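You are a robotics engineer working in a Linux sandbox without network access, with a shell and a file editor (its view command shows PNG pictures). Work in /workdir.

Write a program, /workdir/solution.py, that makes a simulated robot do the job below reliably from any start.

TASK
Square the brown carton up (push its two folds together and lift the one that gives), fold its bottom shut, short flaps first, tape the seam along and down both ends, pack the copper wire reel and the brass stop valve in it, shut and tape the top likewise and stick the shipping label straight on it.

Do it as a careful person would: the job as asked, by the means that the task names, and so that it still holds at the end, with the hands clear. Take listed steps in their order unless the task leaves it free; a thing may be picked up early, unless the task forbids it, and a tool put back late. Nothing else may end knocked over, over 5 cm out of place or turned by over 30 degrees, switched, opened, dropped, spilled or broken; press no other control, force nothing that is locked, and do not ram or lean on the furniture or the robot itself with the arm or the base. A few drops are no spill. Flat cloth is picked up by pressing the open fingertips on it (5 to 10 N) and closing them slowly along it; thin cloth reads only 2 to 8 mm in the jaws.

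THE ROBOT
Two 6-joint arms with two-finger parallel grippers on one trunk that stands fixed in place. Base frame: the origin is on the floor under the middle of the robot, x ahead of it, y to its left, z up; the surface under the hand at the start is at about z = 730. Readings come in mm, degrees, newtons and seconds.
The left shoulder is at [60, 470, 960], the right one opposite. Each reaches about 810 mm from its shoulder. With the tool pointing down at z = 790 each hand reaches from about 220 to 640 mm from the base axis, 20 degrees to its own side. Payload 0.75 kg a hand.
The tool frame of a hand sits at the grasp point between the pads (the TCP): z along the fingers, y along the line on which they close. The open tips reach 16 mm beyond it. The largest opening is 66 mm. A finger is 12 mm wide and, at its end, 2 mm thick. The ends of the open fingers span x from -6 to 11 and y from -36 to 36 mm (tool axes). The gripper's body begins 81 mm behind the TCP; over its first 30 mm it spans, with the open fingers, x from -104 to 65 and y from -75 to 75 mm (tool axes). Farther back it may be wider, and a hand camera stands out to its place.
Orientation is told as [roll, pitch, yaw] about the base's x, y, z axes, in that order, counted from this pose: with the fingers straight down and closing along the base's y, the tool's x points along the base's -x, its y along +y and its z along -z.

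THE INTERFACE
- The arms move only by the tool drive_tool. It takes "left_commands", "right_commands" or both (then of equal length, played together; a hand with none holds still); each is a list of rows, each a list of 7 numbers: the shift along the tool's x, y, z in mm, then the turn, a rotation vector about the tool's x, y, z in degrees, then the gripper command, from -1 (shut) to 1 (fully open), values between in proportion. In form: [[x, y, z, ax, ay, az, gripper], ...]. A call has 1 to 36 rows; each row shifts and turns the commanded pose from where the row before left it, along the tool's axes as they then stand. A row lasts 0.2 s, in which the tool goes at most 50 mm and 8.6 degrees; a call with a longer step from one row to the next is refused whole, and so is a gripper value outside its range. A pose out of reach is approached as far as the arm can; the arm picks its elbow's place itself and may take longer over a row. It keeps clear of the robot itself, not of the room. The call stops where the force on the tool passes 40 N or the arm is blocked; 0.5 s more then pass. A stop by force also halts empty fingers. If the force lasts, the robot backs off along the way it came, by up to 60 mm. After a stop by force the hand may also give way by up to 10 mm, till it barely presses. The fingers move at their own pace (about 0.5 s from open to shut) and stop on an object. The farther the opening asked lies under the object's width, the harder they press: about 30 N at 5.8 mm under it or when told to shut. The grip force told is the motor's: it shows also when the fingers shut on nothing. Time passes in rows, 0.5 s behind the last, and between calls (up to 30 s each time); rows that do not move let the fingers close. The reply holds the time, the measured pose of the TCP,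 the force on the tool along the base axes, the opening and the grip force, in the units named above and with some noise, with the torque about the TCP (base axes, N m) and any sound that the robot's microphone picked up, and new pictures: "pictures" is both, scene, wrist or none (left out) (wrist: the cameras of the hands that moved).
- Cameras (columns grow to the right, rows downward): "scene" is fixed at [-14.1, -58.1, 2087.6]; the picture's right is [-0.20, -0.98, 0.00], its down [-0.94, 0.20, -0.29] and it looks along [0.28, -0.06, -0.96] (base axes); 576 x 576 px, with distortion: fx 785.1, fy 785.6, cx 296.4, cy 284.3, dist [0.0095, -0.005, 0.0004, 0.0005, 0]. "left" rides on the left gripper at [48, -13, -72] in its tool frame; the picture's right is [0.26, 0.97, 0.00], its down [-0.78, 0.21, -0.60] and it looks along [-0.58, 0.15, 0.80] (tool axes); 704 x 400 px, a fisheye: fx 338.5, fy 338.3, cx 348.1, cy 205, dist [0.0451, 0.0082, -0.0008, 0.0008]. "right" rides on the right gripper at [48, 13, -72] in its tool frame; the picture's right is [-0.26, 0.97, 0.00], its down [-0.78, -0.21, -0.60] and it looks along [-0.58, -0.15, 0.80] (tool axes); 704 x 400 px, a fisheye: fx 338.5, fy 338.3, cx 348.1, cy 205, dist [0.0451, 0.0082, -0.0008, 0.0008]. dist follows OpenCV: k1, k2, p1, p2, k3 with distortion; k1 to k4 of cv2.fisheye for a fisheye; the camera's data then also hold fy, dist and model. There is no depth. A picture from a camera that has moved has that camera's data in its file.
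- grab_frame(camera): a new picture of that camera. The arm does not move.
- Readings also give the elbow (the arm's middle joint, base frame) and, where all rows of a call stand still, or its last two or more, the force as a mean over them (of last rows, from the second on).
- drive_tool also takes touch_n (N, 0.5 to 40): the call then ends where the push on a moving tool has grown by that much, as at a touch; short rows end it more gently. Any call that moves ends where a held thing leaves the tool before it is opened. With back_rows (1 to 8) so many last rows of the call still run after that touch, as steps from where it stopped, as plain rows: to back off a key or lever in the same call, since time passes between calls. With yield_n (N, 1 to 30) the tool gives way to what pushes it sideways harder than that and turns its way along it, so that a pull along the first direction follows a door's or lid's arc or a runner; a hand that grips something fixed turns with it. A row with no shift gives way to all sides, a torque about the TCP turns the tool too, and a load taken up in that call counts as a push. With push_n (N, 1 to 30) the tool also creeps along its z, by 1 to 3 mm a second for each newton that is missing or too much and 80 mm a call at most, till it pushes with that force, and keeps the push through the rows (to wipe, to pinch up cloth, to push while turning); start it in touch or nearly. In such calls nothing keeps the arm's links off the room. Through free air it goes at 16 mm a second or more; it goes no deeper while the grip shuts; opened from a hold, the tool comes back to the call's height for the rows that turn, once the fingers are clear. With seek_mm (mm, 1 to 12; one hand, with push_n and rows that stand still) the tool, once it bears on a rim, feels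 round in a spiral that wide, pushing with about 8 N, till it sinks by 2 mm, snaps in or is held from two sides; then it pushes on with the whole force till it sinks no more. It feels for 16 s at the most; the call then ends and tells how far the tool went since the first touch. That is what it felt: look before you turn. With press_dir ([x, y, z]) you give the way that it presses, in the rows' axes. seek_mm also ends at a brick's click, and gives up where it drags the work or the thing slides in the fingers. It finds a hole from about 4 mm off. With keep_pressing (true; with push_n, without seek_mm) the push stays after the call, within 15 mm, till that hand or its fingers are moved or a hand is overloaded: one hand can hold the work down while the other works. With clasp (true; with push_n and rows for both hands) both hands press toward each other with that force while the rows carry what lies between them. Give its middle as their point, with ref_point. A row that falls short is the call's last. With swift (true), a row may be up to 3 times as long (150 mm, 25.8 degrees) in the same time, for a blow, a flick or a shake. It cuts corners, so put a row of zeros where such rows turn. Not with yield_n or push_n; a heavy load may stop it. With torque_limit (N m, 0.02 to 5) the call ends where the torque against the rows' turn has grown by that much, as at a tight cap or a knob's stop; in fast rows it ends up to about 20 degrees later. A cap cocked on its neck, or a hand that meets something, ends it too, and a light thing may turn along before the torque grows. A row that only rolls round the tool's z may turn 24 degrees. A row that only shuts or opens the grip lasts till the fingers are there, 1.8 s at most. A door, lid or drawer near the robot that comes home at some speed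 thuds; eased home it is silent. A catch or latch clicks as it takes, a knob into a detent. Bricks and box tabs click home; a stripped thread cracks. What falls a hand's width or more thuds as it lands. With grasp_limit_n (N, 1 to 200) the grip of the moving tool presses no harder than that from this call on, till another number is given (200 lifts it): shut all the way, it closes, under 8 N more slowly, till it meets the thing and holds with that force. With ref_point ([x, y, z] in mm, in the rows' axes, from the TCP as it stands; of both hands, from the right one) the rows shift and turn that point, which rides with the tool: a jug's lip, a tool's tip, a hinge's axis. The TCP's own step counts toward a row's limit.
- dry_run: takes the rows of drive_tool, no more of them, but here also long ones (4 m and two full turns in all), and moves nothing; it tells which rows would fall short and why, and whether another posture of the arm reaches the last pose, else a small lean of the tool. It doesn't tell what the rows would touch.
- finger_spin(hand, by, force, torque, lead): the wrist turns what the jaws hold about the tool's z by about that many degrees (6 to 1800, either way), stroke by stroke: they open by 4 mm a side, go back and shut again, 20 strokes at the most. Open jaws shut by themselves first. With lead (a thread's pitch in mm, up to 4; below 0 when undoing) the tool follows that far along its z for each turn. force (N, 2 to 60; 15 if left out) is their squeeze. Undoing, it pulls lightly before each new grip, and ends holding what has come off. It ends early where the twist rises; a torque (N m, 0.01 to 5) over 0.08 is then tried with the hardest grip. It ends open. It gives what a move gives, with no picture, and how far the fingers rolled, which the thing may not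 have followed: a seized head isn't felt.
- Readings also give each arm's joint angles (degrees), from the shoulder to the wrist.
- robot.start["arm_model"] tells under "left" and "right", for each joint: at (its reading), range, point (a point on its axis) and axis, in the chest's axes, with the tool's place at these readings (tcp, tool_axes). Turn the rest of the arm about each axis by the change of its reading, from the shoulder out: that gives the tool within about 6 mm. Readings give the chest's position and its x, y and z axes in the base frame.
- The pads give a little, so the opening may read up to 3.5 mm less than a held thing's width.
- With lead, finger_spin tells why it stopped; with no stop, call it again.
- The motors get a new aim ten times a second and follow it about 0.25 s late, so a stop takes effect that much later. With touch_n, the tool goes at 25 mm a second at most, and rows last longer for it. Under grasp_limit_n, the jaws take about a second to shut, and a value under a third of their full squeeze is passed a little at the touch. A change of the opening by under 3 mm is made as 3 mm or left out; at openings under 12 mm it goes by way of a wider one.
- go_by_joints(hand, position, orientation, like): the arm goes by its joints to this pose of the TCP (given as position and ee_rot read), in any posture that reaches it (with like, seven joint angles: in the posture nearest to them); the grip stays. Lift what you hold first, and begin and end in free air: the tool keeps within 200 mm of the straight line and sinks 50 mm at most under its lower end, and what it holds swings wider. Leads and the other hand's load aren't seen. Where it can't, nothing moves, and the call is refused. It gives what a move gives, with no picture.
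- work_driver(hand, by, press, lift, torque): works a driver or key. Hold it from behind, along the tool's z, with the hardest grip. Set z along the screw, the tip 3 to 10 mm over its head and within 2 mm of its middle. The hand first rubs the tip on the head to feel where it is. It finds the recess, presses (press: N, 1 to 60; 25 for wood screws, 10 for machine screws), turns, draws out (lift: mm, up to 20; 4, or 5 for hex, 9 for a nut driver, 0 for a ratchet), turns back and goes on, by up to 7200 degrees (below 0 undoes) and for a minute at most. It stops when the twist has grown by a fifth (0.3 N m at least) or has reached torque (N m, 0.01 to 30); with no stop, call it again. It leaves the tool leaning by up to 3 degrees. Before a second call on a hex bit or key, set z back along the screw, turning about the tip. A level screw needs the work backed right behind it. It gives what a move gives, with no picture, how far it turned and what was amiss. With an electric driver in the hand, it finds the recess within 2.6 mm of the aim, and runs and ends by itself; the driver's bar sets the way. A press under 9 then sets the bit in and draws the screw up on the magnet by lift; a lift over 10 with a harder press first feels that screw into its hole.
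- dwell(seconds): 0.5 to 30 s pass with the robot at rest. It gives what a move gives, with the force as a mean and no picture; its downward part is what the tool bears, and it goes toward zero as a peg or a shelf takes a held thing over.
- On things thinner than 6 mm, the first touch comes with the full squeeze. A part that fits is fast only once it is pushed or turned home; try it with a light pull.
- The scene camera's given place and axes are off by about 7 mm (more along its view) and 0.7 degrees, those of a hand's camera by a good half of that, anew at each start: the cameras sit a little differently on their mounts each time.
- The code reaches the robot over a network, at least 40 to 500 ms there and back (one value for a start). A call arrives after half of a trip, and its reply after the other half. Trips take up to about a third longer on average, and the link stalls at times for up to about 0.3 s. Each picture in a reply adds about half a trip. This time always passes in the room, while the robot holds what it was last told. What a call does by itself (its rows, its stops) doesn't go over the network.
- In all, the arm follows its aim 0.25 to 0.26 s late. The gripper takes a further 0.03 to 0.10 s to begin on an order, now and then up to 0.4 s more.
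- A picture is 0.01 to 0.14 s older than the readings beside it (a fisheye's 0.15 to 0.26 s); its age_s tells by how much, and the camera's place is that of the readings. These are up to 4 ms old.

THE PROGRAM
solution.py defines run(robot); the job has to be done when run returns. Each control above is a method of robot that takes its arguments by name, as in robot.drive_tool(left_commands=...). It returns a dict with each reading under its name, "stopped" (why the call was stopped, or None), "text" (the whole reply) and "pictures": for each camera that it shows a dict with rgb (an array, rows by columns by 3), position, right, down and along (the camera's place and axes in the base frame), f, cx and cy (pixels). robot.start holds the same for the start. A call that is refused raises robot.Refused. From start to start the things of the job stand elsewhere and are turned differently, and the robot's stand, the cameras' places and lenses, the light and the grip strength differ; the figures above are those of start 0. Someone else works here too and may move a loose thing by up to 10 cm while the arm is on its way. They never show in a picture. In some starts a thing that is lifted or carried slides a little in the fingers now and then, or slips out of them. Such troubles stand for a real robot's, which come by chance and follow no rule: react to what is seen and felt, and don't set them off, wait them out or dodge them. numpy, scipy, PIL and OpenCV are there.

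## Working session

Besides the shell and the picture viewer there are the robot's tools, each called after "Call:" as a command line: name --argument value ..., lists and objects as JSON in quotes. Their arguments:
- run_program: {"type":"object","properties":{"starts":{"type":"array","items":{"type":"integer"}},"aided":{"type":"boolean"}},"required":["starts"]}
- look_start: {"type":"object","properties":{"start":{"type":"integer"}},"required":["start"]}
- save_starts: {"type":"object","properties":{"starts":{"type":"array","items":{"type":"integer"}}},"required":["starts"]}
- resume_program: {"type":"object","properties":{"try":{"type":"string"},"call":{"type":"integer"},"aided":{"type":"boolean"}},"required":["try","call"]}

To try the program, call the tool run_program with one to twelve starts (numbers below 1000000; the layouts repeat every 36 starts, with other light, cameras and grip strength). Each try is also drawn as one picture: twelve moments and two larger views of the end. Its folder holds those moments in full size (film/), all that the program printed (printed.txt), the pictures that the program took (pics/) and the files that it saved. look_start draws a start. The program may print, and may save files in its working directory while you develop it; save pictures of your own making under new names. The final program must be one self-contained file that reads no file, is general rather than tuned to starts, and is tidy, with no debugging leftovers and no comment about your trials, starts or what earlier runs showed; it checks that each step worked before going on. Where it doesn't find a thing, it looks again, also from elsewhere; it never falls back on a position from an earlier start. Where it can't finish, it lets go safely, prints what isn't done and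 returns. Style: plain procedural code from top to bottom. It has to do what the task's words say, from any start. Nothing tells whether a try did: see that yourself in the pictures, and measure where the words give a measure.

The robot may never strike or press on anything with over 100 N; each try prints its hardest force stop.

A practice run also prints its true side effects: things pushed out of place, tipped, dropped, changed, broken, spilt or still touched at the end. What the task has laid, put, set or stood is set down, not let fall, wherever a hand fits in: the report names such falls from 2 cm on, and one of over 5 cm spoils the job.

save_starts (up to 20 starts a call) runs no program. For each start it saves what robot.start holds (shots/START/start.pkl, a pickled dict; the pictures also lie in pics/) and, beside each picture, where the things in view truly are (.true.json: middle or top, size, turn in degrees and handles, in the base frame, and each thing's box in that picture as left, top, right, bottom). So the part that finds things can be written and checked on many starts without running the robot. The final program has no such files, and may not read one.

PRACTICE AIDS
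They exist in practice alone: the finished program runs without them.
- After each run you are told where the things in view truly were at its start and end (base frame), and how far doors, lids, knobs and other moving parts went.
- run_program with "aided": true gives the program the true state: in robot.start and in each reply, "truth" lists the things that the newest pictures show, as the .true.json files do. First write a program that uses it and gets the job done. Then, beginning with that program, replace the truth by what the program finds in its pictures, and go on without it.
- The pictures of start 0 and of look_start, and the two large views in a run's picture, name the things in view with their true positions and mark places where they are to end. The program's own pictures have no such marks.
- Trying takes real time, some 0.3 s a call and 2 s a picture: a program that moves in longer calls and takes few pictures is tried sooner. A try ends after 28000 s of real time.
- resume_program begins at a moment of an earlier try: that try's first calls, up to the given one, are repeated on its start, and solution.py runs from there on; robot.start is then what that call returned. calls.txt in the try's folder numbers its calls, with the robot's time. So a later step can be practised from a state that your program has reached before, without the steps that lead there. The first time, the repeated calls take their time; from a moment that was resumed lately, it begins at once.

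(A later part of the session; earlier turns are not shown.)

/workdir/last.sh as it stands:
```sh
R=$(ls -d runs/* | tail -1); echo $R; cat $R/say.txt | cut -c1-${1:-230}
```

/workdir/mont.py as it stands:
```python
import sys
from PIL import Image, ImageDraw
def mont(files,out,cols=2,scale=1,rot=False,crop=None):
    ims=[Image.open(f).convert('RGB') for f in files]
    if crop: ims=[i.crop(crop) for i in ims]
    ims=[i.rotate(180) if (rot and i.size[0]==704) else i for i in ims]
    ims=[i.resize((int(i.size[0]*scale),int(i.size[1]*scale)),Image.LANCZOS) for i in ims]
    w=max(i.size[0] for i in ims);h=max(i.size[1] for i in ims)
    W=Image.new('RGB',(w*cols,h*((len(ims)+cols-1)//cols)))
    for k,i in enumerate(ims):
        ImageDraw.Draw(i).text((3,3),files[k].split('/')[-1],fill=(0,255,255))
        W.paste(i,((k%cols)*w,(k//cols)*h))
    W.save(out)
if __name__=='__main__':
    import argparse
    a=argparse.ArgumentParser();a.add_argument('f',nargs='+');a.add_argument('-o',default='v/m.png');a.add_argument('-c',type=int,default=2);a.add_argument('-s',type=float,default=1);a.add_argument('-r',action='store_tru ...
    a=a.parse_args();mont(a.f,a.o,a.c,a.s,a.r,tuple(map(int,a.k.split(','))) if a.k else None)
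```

```bash
cd /workdir; sh last.sh | grep -v settle | tail -n +3; R=$(ls -d runs/* | tail -1); python3 mont.py -c 2 -s 0.8 -r $(ls $R/pics/*t.png | tail -4)
```

```text
#2 4.6  |l [462. 113. 787.] e[-2. -0. -1.] F[ 1. -1.  3.] w66 |r [ 462. -223.  787.] e[-3.  2.  0.] F[ 1. -0.  2.] w66  lw=2 rton[470.  20. 732.]y-90t0
#3 6.2  |l [462. 110. 760.] e[ 0.  0. -0.] F[-7.  5.  5.] w66 |r [ 462. -220.  765.] e[-4.  4. -2.] F[-5. -2.  3.] w66  lw=2 rton[470.  20. 733.]y-90t0
#6 9.3 --3 8 |l [462. 102. 760.] e[ 2.  4. -0.] F[-8.  8.  6.] w66 |r [ 462. -212.  765.] e[-1. -1. -3.] F[-5. -3.  1.] w66  lw=2 rton[470.  23. 732.]y-90t0
#7 10.6  |l [462.  95. 760.] e[ 5. 10. -0.] F[-10.  11.   8.] w66 |r [ 462. -205.  765.] e[ 2. -8. -4.] F[-6. -7.  3.] w66  lw=2 rton[472.  22. 732.]y-90t0
#8 12.2  |l [462.  91. 760.] e[ 6. 13. -1.] F[-11.  13.   9.] w66 |r [ 462. -201.  777.] e[  1. -12.  -8.] F[-1. -5. -6.] w66  lw=2 rton[473.  22. 734.]y-90t1
#9 13.9  |l [462.  85. 760.] e[ 9. 18. -1.] F[-12.  16.  12.] w66 |r [ 462. -195.  789.] e[  4. -18.  -9.] F[-0. -7. -5.] w66  lw=2 rton[476.  21. 737.]y-90t3
#10 15.7  |l [462. 100. 760.] e[8. 4. 0.] F[ 9. -5.  0.] w66 |r [ 462. -210.  765.] e[ 0. -4. -2.] F[ 1. -1.  2.] w66  lw=2 rton[474.  21. 732.]y-90t0
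#11 16.8  |l [466. 114. 787.] e[ 1.  4. -8.] F[ 6. -4. -6.] w66 |r [ 466. -222.  787.] e[-3. -0. -5.] F[ 6.  3. -4.] w66  lw=2 rton[473.  22. 732.]y-91t0
#12 18.5  |l [466. 111. 758.] e[1. 2. 2.] F[-8.  6.  8.] w66 |r [ 466. -219.  765.] e[-4.  4. -2.] F[-5. -1.  3.] w66  lw=2 rton[473.  22. 732.]y-91t0
#15 21.5 --1 8 |l [466. 103. 758.] e[4. 6. 2.] F[-8.  8.  8.] w66 |r [ 466. -211.  765.] e[-2.  1. -2.] F[-6. -4.  2.] w66  lw=2 rton[474.  26. 732.]y-91t0
#16 22.7  |l [466.  96. 758.] e[ 8. 11.  2.] F[-10.  12.  11.] w66 |r [ 466. -204.  765.] e[ 1. -6. -3.] F[-6. -8.  2.] w66  lw=2 rton[477.  25. 732.]y-91t0
#17 24.4  |l [466.  92. 758.] e[ 9. 15.  1.] F[-7. 12. 14.] w66 |r [ 466. -200.  777.] e[  1. -11.  -8.] F[-0. -5. -5.] w66  lw=2 rton[478.  24. 734.]y-91t1
#18 26.0  |l [466.  86. 758.] e[12. 20.  1.] F[-12.  16.  12.] w66 |r [ 466. -194.  789.] e[  3. -17.  -9.] F[ 0. -8. -4.] w66  lw=2 rton[480.  23. 737.]y-91t3
#19 27.9  |l [466. 101. 758.] e[9. 6. 2.] F[ 9. -4.  1.] w66 |r [ 466. -209.  765.] e[ 2. -3. -2.] F[ 1. -1.  2.] w66  lw=2 rton[479.  23. 732.]y-91t0
#20 28.9  |l [473. 117. 787.] e[ 2.  5. -8.] F[ 6. -4. -4.] w66 |r [ 466. -220.  787.] e[-2.  0. -6.] F[ 5.  3. -4.] w66  lw=2 rton[479.  24. 732.]y-91t0
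#21 30.6  |l [473. 114. 762.] e[ 2.  1. -0.] F[-5.  4.  2.] w66 |r [ 466. -217.  766.] e[-4.  5. -2.] F[-5. -3.  3.] w66  lw=2 rton[479.  24. 732.]y-91t0
#24 33.6 --5 9 |l [473. 106. 762.] e[ 2.  4. -2.] F[-5.  5.  2.] w66 |r [ 467. -209.  766.] e[ 0. -1. -3.] F[-4. -4.  2.] w66  lw=2 rton[478.  27. 732.]y-91t0
#25 34.9  |l [473.  99. 762.] e[ 5. 10. -2.] F[-7.  8.  3.] w66 |r [ 467. -202.  766.] e[ 2. -8. -4.] F[-6. -7.  2.] w66  lw=2 rton[481.  26. 732.]y-91t0
#26 36.5  |l [473.  95. 762.] e[ 8. 13. -2.] F[-8. 10.  6.] w66 |r [ 467. -198.  778.] e[  2. -12.  -8.] F[ 0. -6. -5.] w66  lw=2 rton[482.  25. 734.]y-91t1
#27 38.3  |l [473.  89. 762.] e[10. 19. -3.] F[-9. 13.  8.] w66 |r [ 467. -192.  790.] e[  4. -18. -10.] F[ 1. -8. -5.] w66  lw=2 rton[484.  24. 737.]y-91t3
#28 40.1  |l [473. 104. 762.] e[ 7.  6. -2.] F[ 9. -4. -2.] w66 |r [ 467. -207.  766.] e[ 1. -3. -3.] F[ 2. -1.  3.] w66  lw=2 rton[482.  26. 732.]y-91t0
#29 41.4  |l [476. 120. 787.] e[ 1.  6. -7.] F[ 4. -2. -4.] w66 |r [ 469. -217.  787.] e[-3. -0. -6.] F[ 6.  3. -4.] w66  lw=2 rton[481.  26. 732.]y-91t0
#30 43.0  |l [476. 117. 760.] e[ 2.  1. -0.] F[-6.  5.  6.] w66 |r [ 469. -214.  768.] e[-4.  4. -2.] F[-4. -3.  3.] w66  lw=2 rton[481.  26. 732.]y-91t0
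#33 46.1 --3 11 |l [476. 109. 760.] e[ 4.  6. -0.] F[-4.  4.  3.] w66 |r [ 470. -206.  768.] e[-1.  0. -3.] F[-6. -5.  3.] w66  lw=2 rton[482.  30. 732.]y-92t0
#34 47.4  |l [476. 102. 760.] e[ 5. 12. -0.] F[-9. 10.  7.] w66 |r [ 470. -199.  768.] e[ 1. -6. -3.] F[-7. -7.  3.] w66  lw=2 rton[483.  30. 732.]y-91t0
#35 49.1  |l [476.  98. 760.] e[ 9. 15. -1.] F[-9. 12.  8.] w66 |r [ 470. -195.  780.] e[  4. -11.  -7.] F[ 4. -4. -5.] w66  lw=2 rton[486.  29. 734.]y-91t1
#36 50.7  |l [476.  92. 760.] e[11. 20. -1.] F[-11.  15.  12.] w66 |r [ 470. -189.  792.] e[  5. -18.  -9.] F[ 1. -8. -4.] w66  lw=2 rton[488.  28. 737.]y-92t3
#37 52.6  |l [476. 107. 760.] e[8. 7. 0.] F[ 8. -4. -0.] w66 |r [ 470. -204.  768.] e[ 1. -4. -3.] F[ 2. -1.  3.] w66  lw=2 rton[486.  29. 732.]y-92t0
#38 53.6  |l [482. 123. 787.] e[ 1.  4. -9.] F[ 7. -5. -5.] w66 |r [ 469. -214.  787.] e[-3.  1. -5.] F[ 7.  2. -5.] w66  lw=2 rton[486.  29. 732.]y-92t0
#39 55.3  |l [482. 120. 760.] e[1. 0. 0.] F[-5.  5.  5.] w66 |r [ 469. -211.  763.] e[-4.  4. -2.] F[-4. -3.  2.] w66  lw=2 rton[486.  29. 732.]y-92t0
#42 58.3 --3 6 |l [482. 112. 760.] e[ 4.  6. -0.] F[-8.  6.  6.] w66 |r [ 469. -203.  763.] e[-3.  2. -3.] F[-5. -3.  2.] w66  lw=2 rton[487.  34. 732.]y-92t0
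#43 59.5  |l [481. 105. 760.] e[ 7. 12. -0.] F[-9. 11.  8.] w66 |r [ 469. -196.  763.] e[-0. -5. -3.] F[-7. -7.  3.] w66  lw=2 rton[489.  33. 732.]y-92t0
#44 61.2  |l [481. 101. 760.] e[ 9. 15. -0.] F[-8. 10.  8.] w66 |r [ 469. -192.  775.] e[ 1. -9. -9.] F[ 1. -5. -6.] w66  lw=2 rton[490.  32. 734.]y-92t1
#45 62.9  |l [481.  95. 760.] e[12. 20. -1.] F[-10.  14.  11.] w66 |r [ 470. -186.  787.] e[  4. -16.  -9.] F[ 1. -7. -4.] w66  lw=2 rton[493.  31. 737.]y-92t3
#46 64.7  |l [482. 110. 760.] e[8. 6. 0.] F[ 9. -5. -1.] w66 |r [ 469. -201.  763.] e[-0. -2. -2.] F[ 2. -1.  2.] w66  lw=2 rton[491.  32. 732.]y-92t0
```

View /workdir/v/m.png

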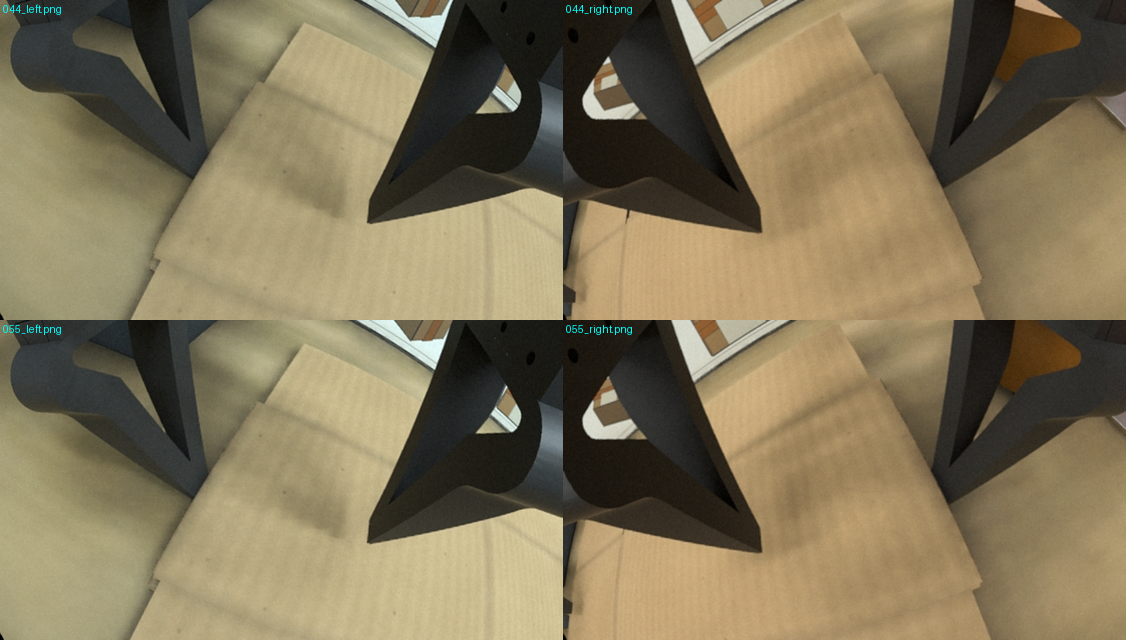

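```bash
cd /workdir && cat lib1.py && cat kin.py && cat e4.py && cat mk.sh last.sh
```

```text
import numpy as np, pickle
from scipy.spatial.transform import Rotation as Rot
np.set_printoptions(precision=0,suppress=True,linewidth=160)
R0=np.diag([-1.,1,-1]); HANDS=('left','right'); X,Y,Z=np.eye(3); TABLE=730.
def rpy(r,p,y): return Rot.from_euler('xyz',[r,p,y],degrees=True).as_matrix()@R0
def eul(R): return Rot.from_matrix(R@R0).as_euler('xyz',degrees=True)
def rot(axis,deg):
    a=np.asarray(axis,float);a=a/np.linalg.norm(a);t=np.radians(deg);K=np.array([[0,-a[2],a[1]],[a[2],0,-a[0]],[-a[1],a[0],0]])
    return np.eye(3)+np.sin(t)*K+(1-np.cos(t))*K@K
def unit(v): v=np.asarray(v,float); return v/np.linalg.norm(v)
def sin(d): return np.sin(np.radians(d))
def cos(d): return np.cos(np.radians(d))
def frame(z,x=None,y=None):
    z=unit(z)
    if x is not None: y=unit(np.cross(z,x)); x=np.cross(y,z)
    else: x=unit(np.cross(y,z)); y=np.cross(z,x)
    return np.column_stack([x,y,z])
S={'log':[],'truth':{}}; CMD={}; GRIP={}; AIM={}; LEAD={}
OFF={'left':np.array([-0.22,-0.23,-0.02,1.09,0.2,1.45]),'right':np.array([-0.5,-0.35,0.19,0.85,0.54,-2.23])}
BAND=np.array([.35,.6,.4,.4,.25,.4])
def take(r,what=None):
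    if 'left_position' in r: S['r']=r
    for t in r.get('truth') or []: S['truth'][t['name'].replace('brown carton ','')]=dict(t,t=r.get('time_s'))
    S['log'].append(dict({k:v for k,v in r.items() if k not in('pictures','arm_model')},cmd=dict(CMD),aim=dict(AIM),what=what,pics={k:{a:b for a,b in v.items() if a!='rgb'} for k,v in (r.get('pictures') or {}).items()}))
    return r
def save(): pickle.dump(S['log'],open('log.pkl','wb'))
def readpose(h): return np.array(S['r'][h+'_position']), rpy(*S['r'][h+'_ee_rot'])
def qnow(h):
    q=joints(S['r'],h); p=ik(h,*readpose(h),q)
    return (p if p is not None and np.abs(p-q).max()<.5 else q)+OFF[h]
def pose(h): return fk(h,qnow(h))
def aim(h): return fk(h,AIM[h])
def force(h): return np.array(S['r'][h+'_force'])
def sync(h): CMD[h]=readpose(h); AIM[h]=qnow(h); LEAD[h]=np.zeros(6)
def begin(robot):
    S['robot']=robot; take(robot.start)
    for h in HANDS: sync(h); GRIP[h]=float(np.clip(robot.start[h+'_gripper_width']/33-1,-1,1)) if robot.start[h+'_gripper_force']<3 else -1.
    import os
    if robot.start['time_s']>0:
        import glob
        for f in sorted(glob.glob('/workdir/runs/*/log.pkl'))[::-1]:
            for r in pickle.load(open(f,'rb'))[1:]:
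                if r.get('time_s')==robot.start['time_s'] and r.get('left_position')==robot.start['left_position'] and 'aim' in r:
                    CMD.update(r['cmd']);AIM.update(r['aim']);print('resumed from',f);return
def line(a,b,n):
    rv=Rot.from_matrix(a[1].T@b[1]).as_rotvec()
    return [(a[0]+(b[0]-a[0])*k/n, a[1]@Rot.from_rotvec(rv*k/n).as_matrix()) for k in range(1,n+1)]
def nrows(a,b,step,turn):
    return int(max(1,np.ceil(np.linalg.norm(b[0]-a[0])/step),np.ceil(np.degrees(Rot.from_matrix(a[1].T@b[1]).magnitude())/turn)))
def play(Q,tag='',lead=True,**kw):
    """Q: hand -> list of true joint vectors, one per row"""
    pics=kw.pop('pictures',None); N=len(next(iter(Q.values())))
    for k in range(0,N,36):
        args=dict(kw)
        for h in Q:
            rows=[]
            for q in Q[h][k:k+36]:
                if lead: LEAD[h]=np.clip(LEAD[h]+2*(q-AIM[h]),-BAND,BAND)
                AIM[h]=q; a=CMD[h]; b=fk(h,q+LEAD[h]-OFF[h])
                d=a[1].T@(b[0]-a[0]); w=Rot.from_matrix(a[1].T@b[1]).as_rotvec(degrees=True)
                d*=min(1,49.5/max(np.linalg.norm(d),1e-9)); w*=min(1,8.5/max(np.linalg.norm(w),1e-9))
                CMD[h]=(a[0]+a[1]@d,a[1]@Rot.from_rotvec(w,degrees=True).as_matrix())
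                rows.append([*map(float,d),*map(float,w),float(GRIP[h])])
            args[h+'_commands']=rows
        if pics and k+36>=N: args['pictures']=pics
        r=take(S['robot'].drive_tool(**args),(tag,kw))
        if r['stopped']:
            for h in Q: sync(h)
            S['log'][-1].update(cmd=dict(CMD),aim=dict(AIM))
            break
    S['calls']=S.get('calls',0)
    say(f"#{len(S['log'])-1} {r['time_s']} {tag}",*[f"|{h[0]} {fk(h,Q[h][-1])[0]} e{pose(h)[0]-fk(h,Q[h][-1])[0]} F{force(h)} w{r[h+'_gripper_width']:.0f}" for h in Q],(r["stopped"] or "")[:70],state())
    return r
def say(*a): print(*a,file=open('say.txt','a'))
def go(left=None,right=None,step=30,turn=6,grip=None,still=0,**kw):
    ways={h:([w] if isinstance(w,tuple) else w) for h,w in(('left',left),('right',right)) if w is not None}
    m=max([len(w) for w in ways.values()] or [1])
    for h,g in (grip or {}).items(): GRIP[h]=g; ways.setdefault(h,[aim(h)]*m)
    P={h:[aim(h)] for h in ways}
    for i in range(m):
        n=max(nrows(P[h][-1],(np.array(ways[h][i][0],float),ways[h][i][1]),step,turn) for h in ways)
        for h in ways: P[h]+=line(P[h][-1],(np.array(ways[h][i][0],float),ways[h][i][1]),n)
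    Q={}
    for h in ways:
        q=AIM[h];Q[h]=[]
        for p in P[h][1:]+[P[h][-1]]*still:
            q2=ik(h,*p,q)
            if q2 is None or (q2<LO).any() or (q2>HI).any() or np.abs(q2-q).max()>60: raise RuntimeError(f'unreachable {h} {p[0]} {eul(p[1])} {q2} from {q}')
            q=q2;Q[h].append(q)
    return play(Q,**kw)
def goj(left=None,right=None,grip=None,flip=False,**kw):
    G={h:(ik(h,np.array(w[0],float),w[1],flip=flip) if isinstance(w,tuple) else np.array(w,float)) for h,w in(('left',left),('right',right)) if w is not None}
    for h,g in (grip or {}).items(): GRIP[h]=g
    n=2
    while True:
        Q={h:[AIM[h]+(G[h]-AIM[h])*k/n for k in range(n+1)] for h in G};P={h:[fk(h,q) for q in Q[h]] for h in G}
        if all(nrows(a,b,42,7.5)==1 for h in G for a,b in zip(P[h],P[h][1:])): break
        n+=1+n//8
    return play({h:Q[h][1:] for h in Q},**kw)
def snap(*cams):
    for c in cams or ('scene',): r=take(S['robot'].grab_frame(camera=c))
    return r
def T(n): return S['truth'][n]
def state():
    out=[]
    for t in S['log'][-1].get('truth') or []:
        n=t['name'].replace('brown carton ','')
        if 'now' in t:
            if 'flap' in n and abs(t['now'])>=1 or n=='right wall' or (n=='left wall'): out.append(f"{''.join(w[0] for w in n.split()[:2])}={t['now']:.0f}")
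        elif n in S.get('watch',['brown carton']): out.append(f"{n[-4:]}{np.array(t.get('centre',t.get('top')))}y{t['yaw']:.0f}t{t.get('tilt')}")
    return ' '.join(sorted(out))
def tip(p,R): return (p-16*R[:,2],R)
def shift(h,d): p,R=aim(h); return (p+np.array(d,float),R)
def run(robot):
    begin(robot)
    try: main(robot)
    except RuntimeError as e: say('ERROR',e); snap('scene')
    finally: save()
SIDE={'left':1,'right':-1}
def shoulder(h): return np.array([60.,470.*SIDE[h],960.])
LO=np.array([-175,-104,2,-175,-105,-175.]);HI=np.array([175,70,178,175,126,175.])
def chain(h,q,ext=None):
    """joint points, axes, tcp, R for six joint angles (deg)"""
    s=-SIDE[h]; p=shoulder(h); R=np.eye(3); pts=[];axs=[]
    for k,(off,ax) in enumerate([((0,0,0),(0,0,s)),((0,0,0),(0,1,0)),((60,0,300),(0,1,0)),((0,0,200),(0,0,s)),((0,0,100),(0,1,0)),((0,0,0),(0,0,s))]):
        p=p+R@np.array(off,float); a=np.array(ax,float); pts.append(p); axs.append(R@a); R=R@rot(a,q[k])
    return np.array(pts),np.array(axs),p+R@np.array([0,0,200.]),R
def fk(h,q):
    _,_,p,R=chain(h,q); return p,R
def jac(h,q):
    pts,axs,p,R=chain(h,q); return np.vstack([np.cross(axs,p-pts).T/1000,axs.T])
def ik(h,p,R,near=None,flip=None):
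    s=-SIDE[h]; w=p-200*R[:,2]-shoulder(h); az=np.arctan2(w[1],w[0]); r=np.hypot(w[0],w[1]); d=np.linalg.norm(w); L1=np.hypot(60,300); L2=300
    if d>L1+L2-0.5 or d<60: return None
    a=np.arccos((L1*L1+d*d-L2*L2)/(2*L1*d)); b=np.arccos((L1*L1+L2*L2-d*d)/(2*L1*L2)); off=np.arctan2(60,300)
    q2=np.arctan2(r,w[2])-a-off; q3=np.pi-b+off
    M=(rot((0,0,1),np.degrees(az))@rot((0,1,0),np.degrees(q2+q3))).T@R
    q5=np.arccos(np.clip(M[2,2],-1,1)); q4=np.arctan2(M[1,2],M[0,2]); q6=np.arctan2(M[2,1],-M[2,0])
    A=np.degrees([s*az,q2,q3,s*q4,q5,s*q6]); B=A.copy(); B[3]=(A[3]+360)%360-180; B[4]=-A[4]; B[5]=(A[5]+360)%360-180
    if flip is not None: return B if flip else A
    if near is None: return A
    return min((A,B),key=lambda q:np.abs(q-near).sum())
def joints(r,h): return np.array(r[h+'_joint angles'])[[0,1,3,4,5,6]]
def settle(h,n=2):
    for i in range(n):
        LEAD[h]=LEAD[h]+np.clip(AIM[h]-qnow(h),-.6,.6); play({h:[AIM[h]]},lead=False,tag='settle')
def main(robot):
    RL=frame(-Y*sin(22)-Z*cos(22),x=-X); RR=frame(Y*sin(22)-Z*cos(22),x=-X)
    oR=lambda p:(p-RR@[2,-33,16],RR); oL=lambda p:(p-RL@[2,33,16],RL)
    first=True
    for zA,zC in ((3,8),(1,8),(5,9),(3,11),(3,6)):
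        t=T('brown carton'); a=t['yaw']; u=np.array([cos(a),sin(a),0]); v=np.cross(Z,u)
        c=np.array([*t['centre'][:2],TABLE])-10*v; A=c-110*u; C=c+260*u
        if first: go(oL(A-10*u+100*Z),oR(C+10*u+100*Z),grip={'left':1,'right':1.},pictures='both');first=False
        go(oL(A-8*u+30*Z),oR(C+8*u+30*Z),step=20)
        go(oL(A-5*u+zA*Z),oR(C+5*u+zC*Z),step=6);settle('left',1);settle('right',1)
        go(oL(A+3*u+zA*Z),oR(C-3*u+zC*Z),step=3,tag=f'--{zA} {zC}')
        go(oL(A+10*u+zA*Z),oR(C-10*u+zC*Z),step=3)
        go(oL(A+14*u+zA*Z),oR(C-14*u+(zC+12)*Z),step=3)
        go(oL(A+20*u+zA*Z),oR(C-20*u+(zC+24)*Z),step=3,pictures='wrist')
        if T('left wall')['now']>4: break
        go(oL(A+5*u+zA*Z),oR(C-5*u+zC*Z),step=6)
cat lib1.py kin.py "$@" > solution.py
R=$(ls -d runs/* | tail -1); echo $R; cat $R/say.txt | cut -c1-${1:-230}
```

```bash
cd /workdir && cat cam.py mont.py dv.py && ls runs && ls runs/010_start1 && cat shots/1/pics/000_scene.true.json | head -150
```

```text
import numpy as np, cv2, json
def project(c,P):
    P=np.asarray(P,float); d=P-np.asarray(c['position'])
    x=d@np.asarray(c['right']);y=d@np.asarray(c['down']);z=d@np.asarray(c['along'])
    k=c['dist']
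    if c['model']=='fisheye':
        r=np.hypot(x,y)+1e-9; t=np.arctan2(r,z); t2=t*t
        s=t*(1+t2*(k[0]+t2*(k[1]+t2*(k[2]+t2*k[3]))))/r
        u,v=x*s,y*s
    else:
        x=x/z;y=y/z;r2=x*x+y*y;s=1+r2*(k[0]+r2*(k[1]+r2*k[4]))
        u=x*s+2*k[2]*x*y+k[3]*(r2+2*x*x); v=y*s+k[2]*(r2+2*y*y)+2*k[3]*x*y
    return np.stack([c['cx']+c['f']*u,c['cy']+c['fy']*v],-1)
def load(base):
    c=json.load(open(base+'.json')); c['rgb']=cv2.imread(base+'.png')[:,:,::-1].copy(); return c
def ortho(c,z,x0,x1,y0,y1,res):
    xs=np.arange(x1,x0,-res);ys=np.arange(y1,y0,-res)
    X,Y=np.meshgrid(xs,ys,indexing='ij')
    uv=project(c,np.stack([X,Y,np.full_like(X,z,dtype=float)],-1)).astype(np.float32)
    return cv2.remap(c['rgb'],uv[...,0],uv[...,1],cv2.INTER_CUBIC)
import sys
from PIL import Image, ImageDraw
def mont(files,out,cols=2,scale=1,rot=False,crop=None):
    ims=[Image.open(f).convert('RGB') for f in files]
    if crop: ims=[i.crop(crop) for i in ims]
    ims=[i.rotate(180) if (rot and i.size[0]==704) else i for i in ims]
    ims=[i.resize((int(i.size[0]*scale),int(i.size[1]*scale)),Image.LANCZOS) for i in ims]
    w=max(i.size[0] for i in ims);h=max(i.size[1] for i in ims)
    W=Image.new('RGB',(w*cols,h*((len(ims)+cols-1)//cols)))
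    for k,i in enumerate(ims):
        ImageDraw.Draw(i).text((3,3),files[k].split('/')[-1],fill=(0,255,255))
        W.paste(i,((k%cols)*w,(k//cols)*h))
    W.save(out)
if __name__=='__main__':
    import argparse
    a=argparse.ArgumentParser();a.add_argument('f',nargs='+');a.add_argument('-o',default='v/m.png');a.add_argument('-c',type=int,default=2);a.add_argument('-s',type=float,default=1);a.add_argument('-r',action='store_true');a.add_argument('-k',default=None)
    a=a.parse_args();mont(a.f,a.o,a.c,a.s,a.r,tuple(map(int,a.k.split(','))) if a.k else None)
exec(open('lib1.py').read()); exec(open('kin.py').read())
import cv2,glob,json,sys
from cam import *
MOUNT={'left':np.array([2.78,-.14,-2.18,-.26,.28,.04]),'right':np.array([-2.32,.18,1.3,.2,0,-.04]),'scene':np.array([0.41,-5.74,2.11,-0.02,-0.01,-0.09])}
def lastrun(): return sorted(glob.glob('runs/*'))[-1]
def views(run):
    L=pickle.load(open(run+'/log.pkl','rb'));V=[]
    for f in sorted(glob.glob(run+'/pics/*.png')):
        c=load(f[:-4]);h=c['name']=f.split('_')[-1][:-4];c['file']=f
        for i,r in enumerate(L):
            if 'left_position' in r: last=r
            p=r['pics'].get(h)
            if p is not None and np.allclose(p['position'],c['position'],atol=.06) and p['age_s']==c['age_s']: c['r']=last;c['i']=i;c['truth']=r.get('truth')
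        if 'r' not in c: continue
        S['r']=c['r'];c['poses']={k:pose(k) for k in HANDS}
        A=np.column_stack([c['right'],c['down'],c['along']]);m=MOUNT[h];D=Rot.from_rotvec(m[3:],degrees=True).as_matrix()
        if h=='scene': c['position']=c['position']+m[:3];A=D@A
        else:
            p,R=readpose(h);p2,R2=pose(h);c['position']=p2+R2@(R.T@(c['position']-p)+m[:3]);A=R2@D@R.T@A
        c['right'],c['down'],c['along']=A.T;V.append(c)
    return V
def plane(c,o,a,b,ra,rb,res=.5,grid=20):
    A,B=np.meshgrid(np.arange(*ra,res),np.arange(*rb,res));uv=project(c,o+A[...,None]*a+B[...,None]*b).astype(np.float32)
    im=cv2.remap(c['rgb'],uv[...,0],uv[...,1],cv2.INTER_CUBIC).copy()
    if grid:
        for i in range(ra[0]//grid*grid,ra[1],grid):
            for j in range(rb[0]//grid*grid,rb[1],grid): cv2.circle(im,(int((i-ra[0])/res),int((j-rb[0])/res)),2 if i%100==0 and j%100==0 else 1,(255,0,0) if i==0 or j==0 else (0,255,255),-1)
    return im
def sheet(tiles,cols,out='v/m.png'):
    h=max(t.shape[0] for t in tiles);w=max(t.shape[1] for t in tiles);W=np.zeros((h*((len(tiles)+cols-1)//cols),w*cols,3),np.uint8)
    for k,t in enumerate(tiles): W[k//cols*h:k//cols*h+t.shape[0],k%cols*w:k%cols*w+t.shape[1]]=t
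    cv2.imwrite(out,W[:,:,::-1])
003_start0
004_start1
005_start0
005_start1
006_start1
007_start1
008_start1
009_start1
010_start1
calls.txt
film
film.png
log.pkl
pics
printed.txt
say.txt
solution.py
{"time_s": 0.0, "things": [{"name": "brown carton", "centre": [470.0, 20.0, 732.0], "size": [220.0, 101.0, 4.0], "yaw": -90.0, "tilt": 0, "foot_top_z": [730.0, 733.0]}, {"name": "copper wire reel", "centre": [317.0, 237.0, 749.0], "size": [54.0, 54.0, 38.0], "yaw": 128.0, "tilt": 0, "foot_top_z": [730.0, 768.0], "box": [199, 312, 234, 345]}, {"name": "brown carton inside", "top": [425.0, 20.0, 808.0], "size": [208.0, 138.0], "yaw": -90.0}, {"name": "brass stop valve", "centre": [433.0, 316.0, 750.0], "size": [72.0, 32.0, 41.0], "yaw": -51.0, "tilt": 0, "foot_top_z": [730.0, 771.0], "box": [159, 240, 203, 277]}, {"name": "shipping label", "centre": [565.0, 255.0, 805.0], "size": [76.0, 114.0, 0.0], "yaw": -90.0, "tilt": 0, "foot_top_z": [804.0, 806.0], "box": [194, 144, 247, 213]}, {"name": "brown carton front bottom flap", "centre": [381.0, 20.0, 732.0], "handles": [[351.0, 56.0, 732.0]], "moves": "turns", "axis": [0.0, 1.0, 0.0], "pivot": [419.0, 20.0, 732.0], "now": 0.0, "shut_open": [90.0, 0.0], "box": [282, 288, 372, 328]}, {"name": "brown carton left bottom flap", "centre": [385.0, 55.0, 738.0], "handles": [[355.0, 31.0, 739.0]], "moves": "turns", "axis": [0.0, -1.0, 0.03], "pivot": [423.0, 55.0, 738.0], "now": 0.0, "shut_open": [90.0, 0.0], "box": [283, 276, 370, 326]}, {"name": "brown carton back bottom flap", "centre": [381.0, -130.0, 741.0], "handles": [[351.0, -165.0, 741.0]], "moves": "turns", "axis": [0.0, -1.0, 0.0], "pivot": [419.0, -130.0, 741.0], "now": 0.0, "shut_open": [90.0, 0.0], "box": [370, 291, 497, 344]}, {"name": "brown carton left wall", "centre":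 [470.0, 55.0, 738.0], "moves": "turns", "axis": [-1.0, 0.0, 0.0], "pivot": [470.0, -20.0, 739.0], "now": 2.0, "shut_open": [90.0, 0.0], "box": [286, 224, 376, 285]}, {"name": "brown carton back wall", "centre": [470.0, -130.0, 741.0], "moves": "turns", "axis": [-1.0, 0.0, 0.0], "pivot": [470.0, -240.0, 739.0], "now": 178.0, "shut_open": [90.0, 0.0], "box": [371, 230, 502, 301]}, {"name": "terminal block", "centre": [407.0, 433.0, 748.0], "size": [36.0, 18.0, 16.0], "yaw": -90.0, "tilt": 0, "foot_top_z": [740.0, 756.0], "box": [99, 259, 124, 272]}, {"name": "terminal cover", "centre": [531.0, 436.0, 751.0], "size": [50.0, 32.0, 22.0], "yaw": -90.0, "tilt": 0, "foot_top_z": [740.0, 762.0], "box": [106, 184, 131, 198]}, {"name": "brown carton left top flap", "centre": [555.0, 55.0, 738.0], "handles": [[585.0, 55.0, 738.0]], "moves": "turns", "axis": [0.0, 1.0, -0.03], "pivot": [517.0, 55.0, 738.0], "now": 0.0, "shut_open": [90.0, 0.0], "box": [293, 183, 378, 232]}, {"name": "brown carton front top flap", "centre": [559.0, 20.0, 732.0], "handles": [[589.0, 20.0, 732.0]], "moves": "turns", "axis": [0.0, -1.0, 0.0], "pivot": [521.0, 20.0, 732.0], "now": 0.0, "shut_open": [90.0, 0.0], "box": [298, 182, 381, 231]}, {"name": "shaft cap", "centre": [469.0, 475.0, 746.0], "size": [22.0, 22.0, 13.0], "yaw": -90.0, "tilt": 0, "foot_top_z": [740.0, 753.0]}, {"name": "label feeder", "centre": [591.0, 255.0, 767.0], "size": [120.0, 118.0, 75.0], "yaw": -90.0, "tilt": 0, "foot_top_z": [730.0, 805.0], "box": [184, 128, 264, 208]}]}
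```

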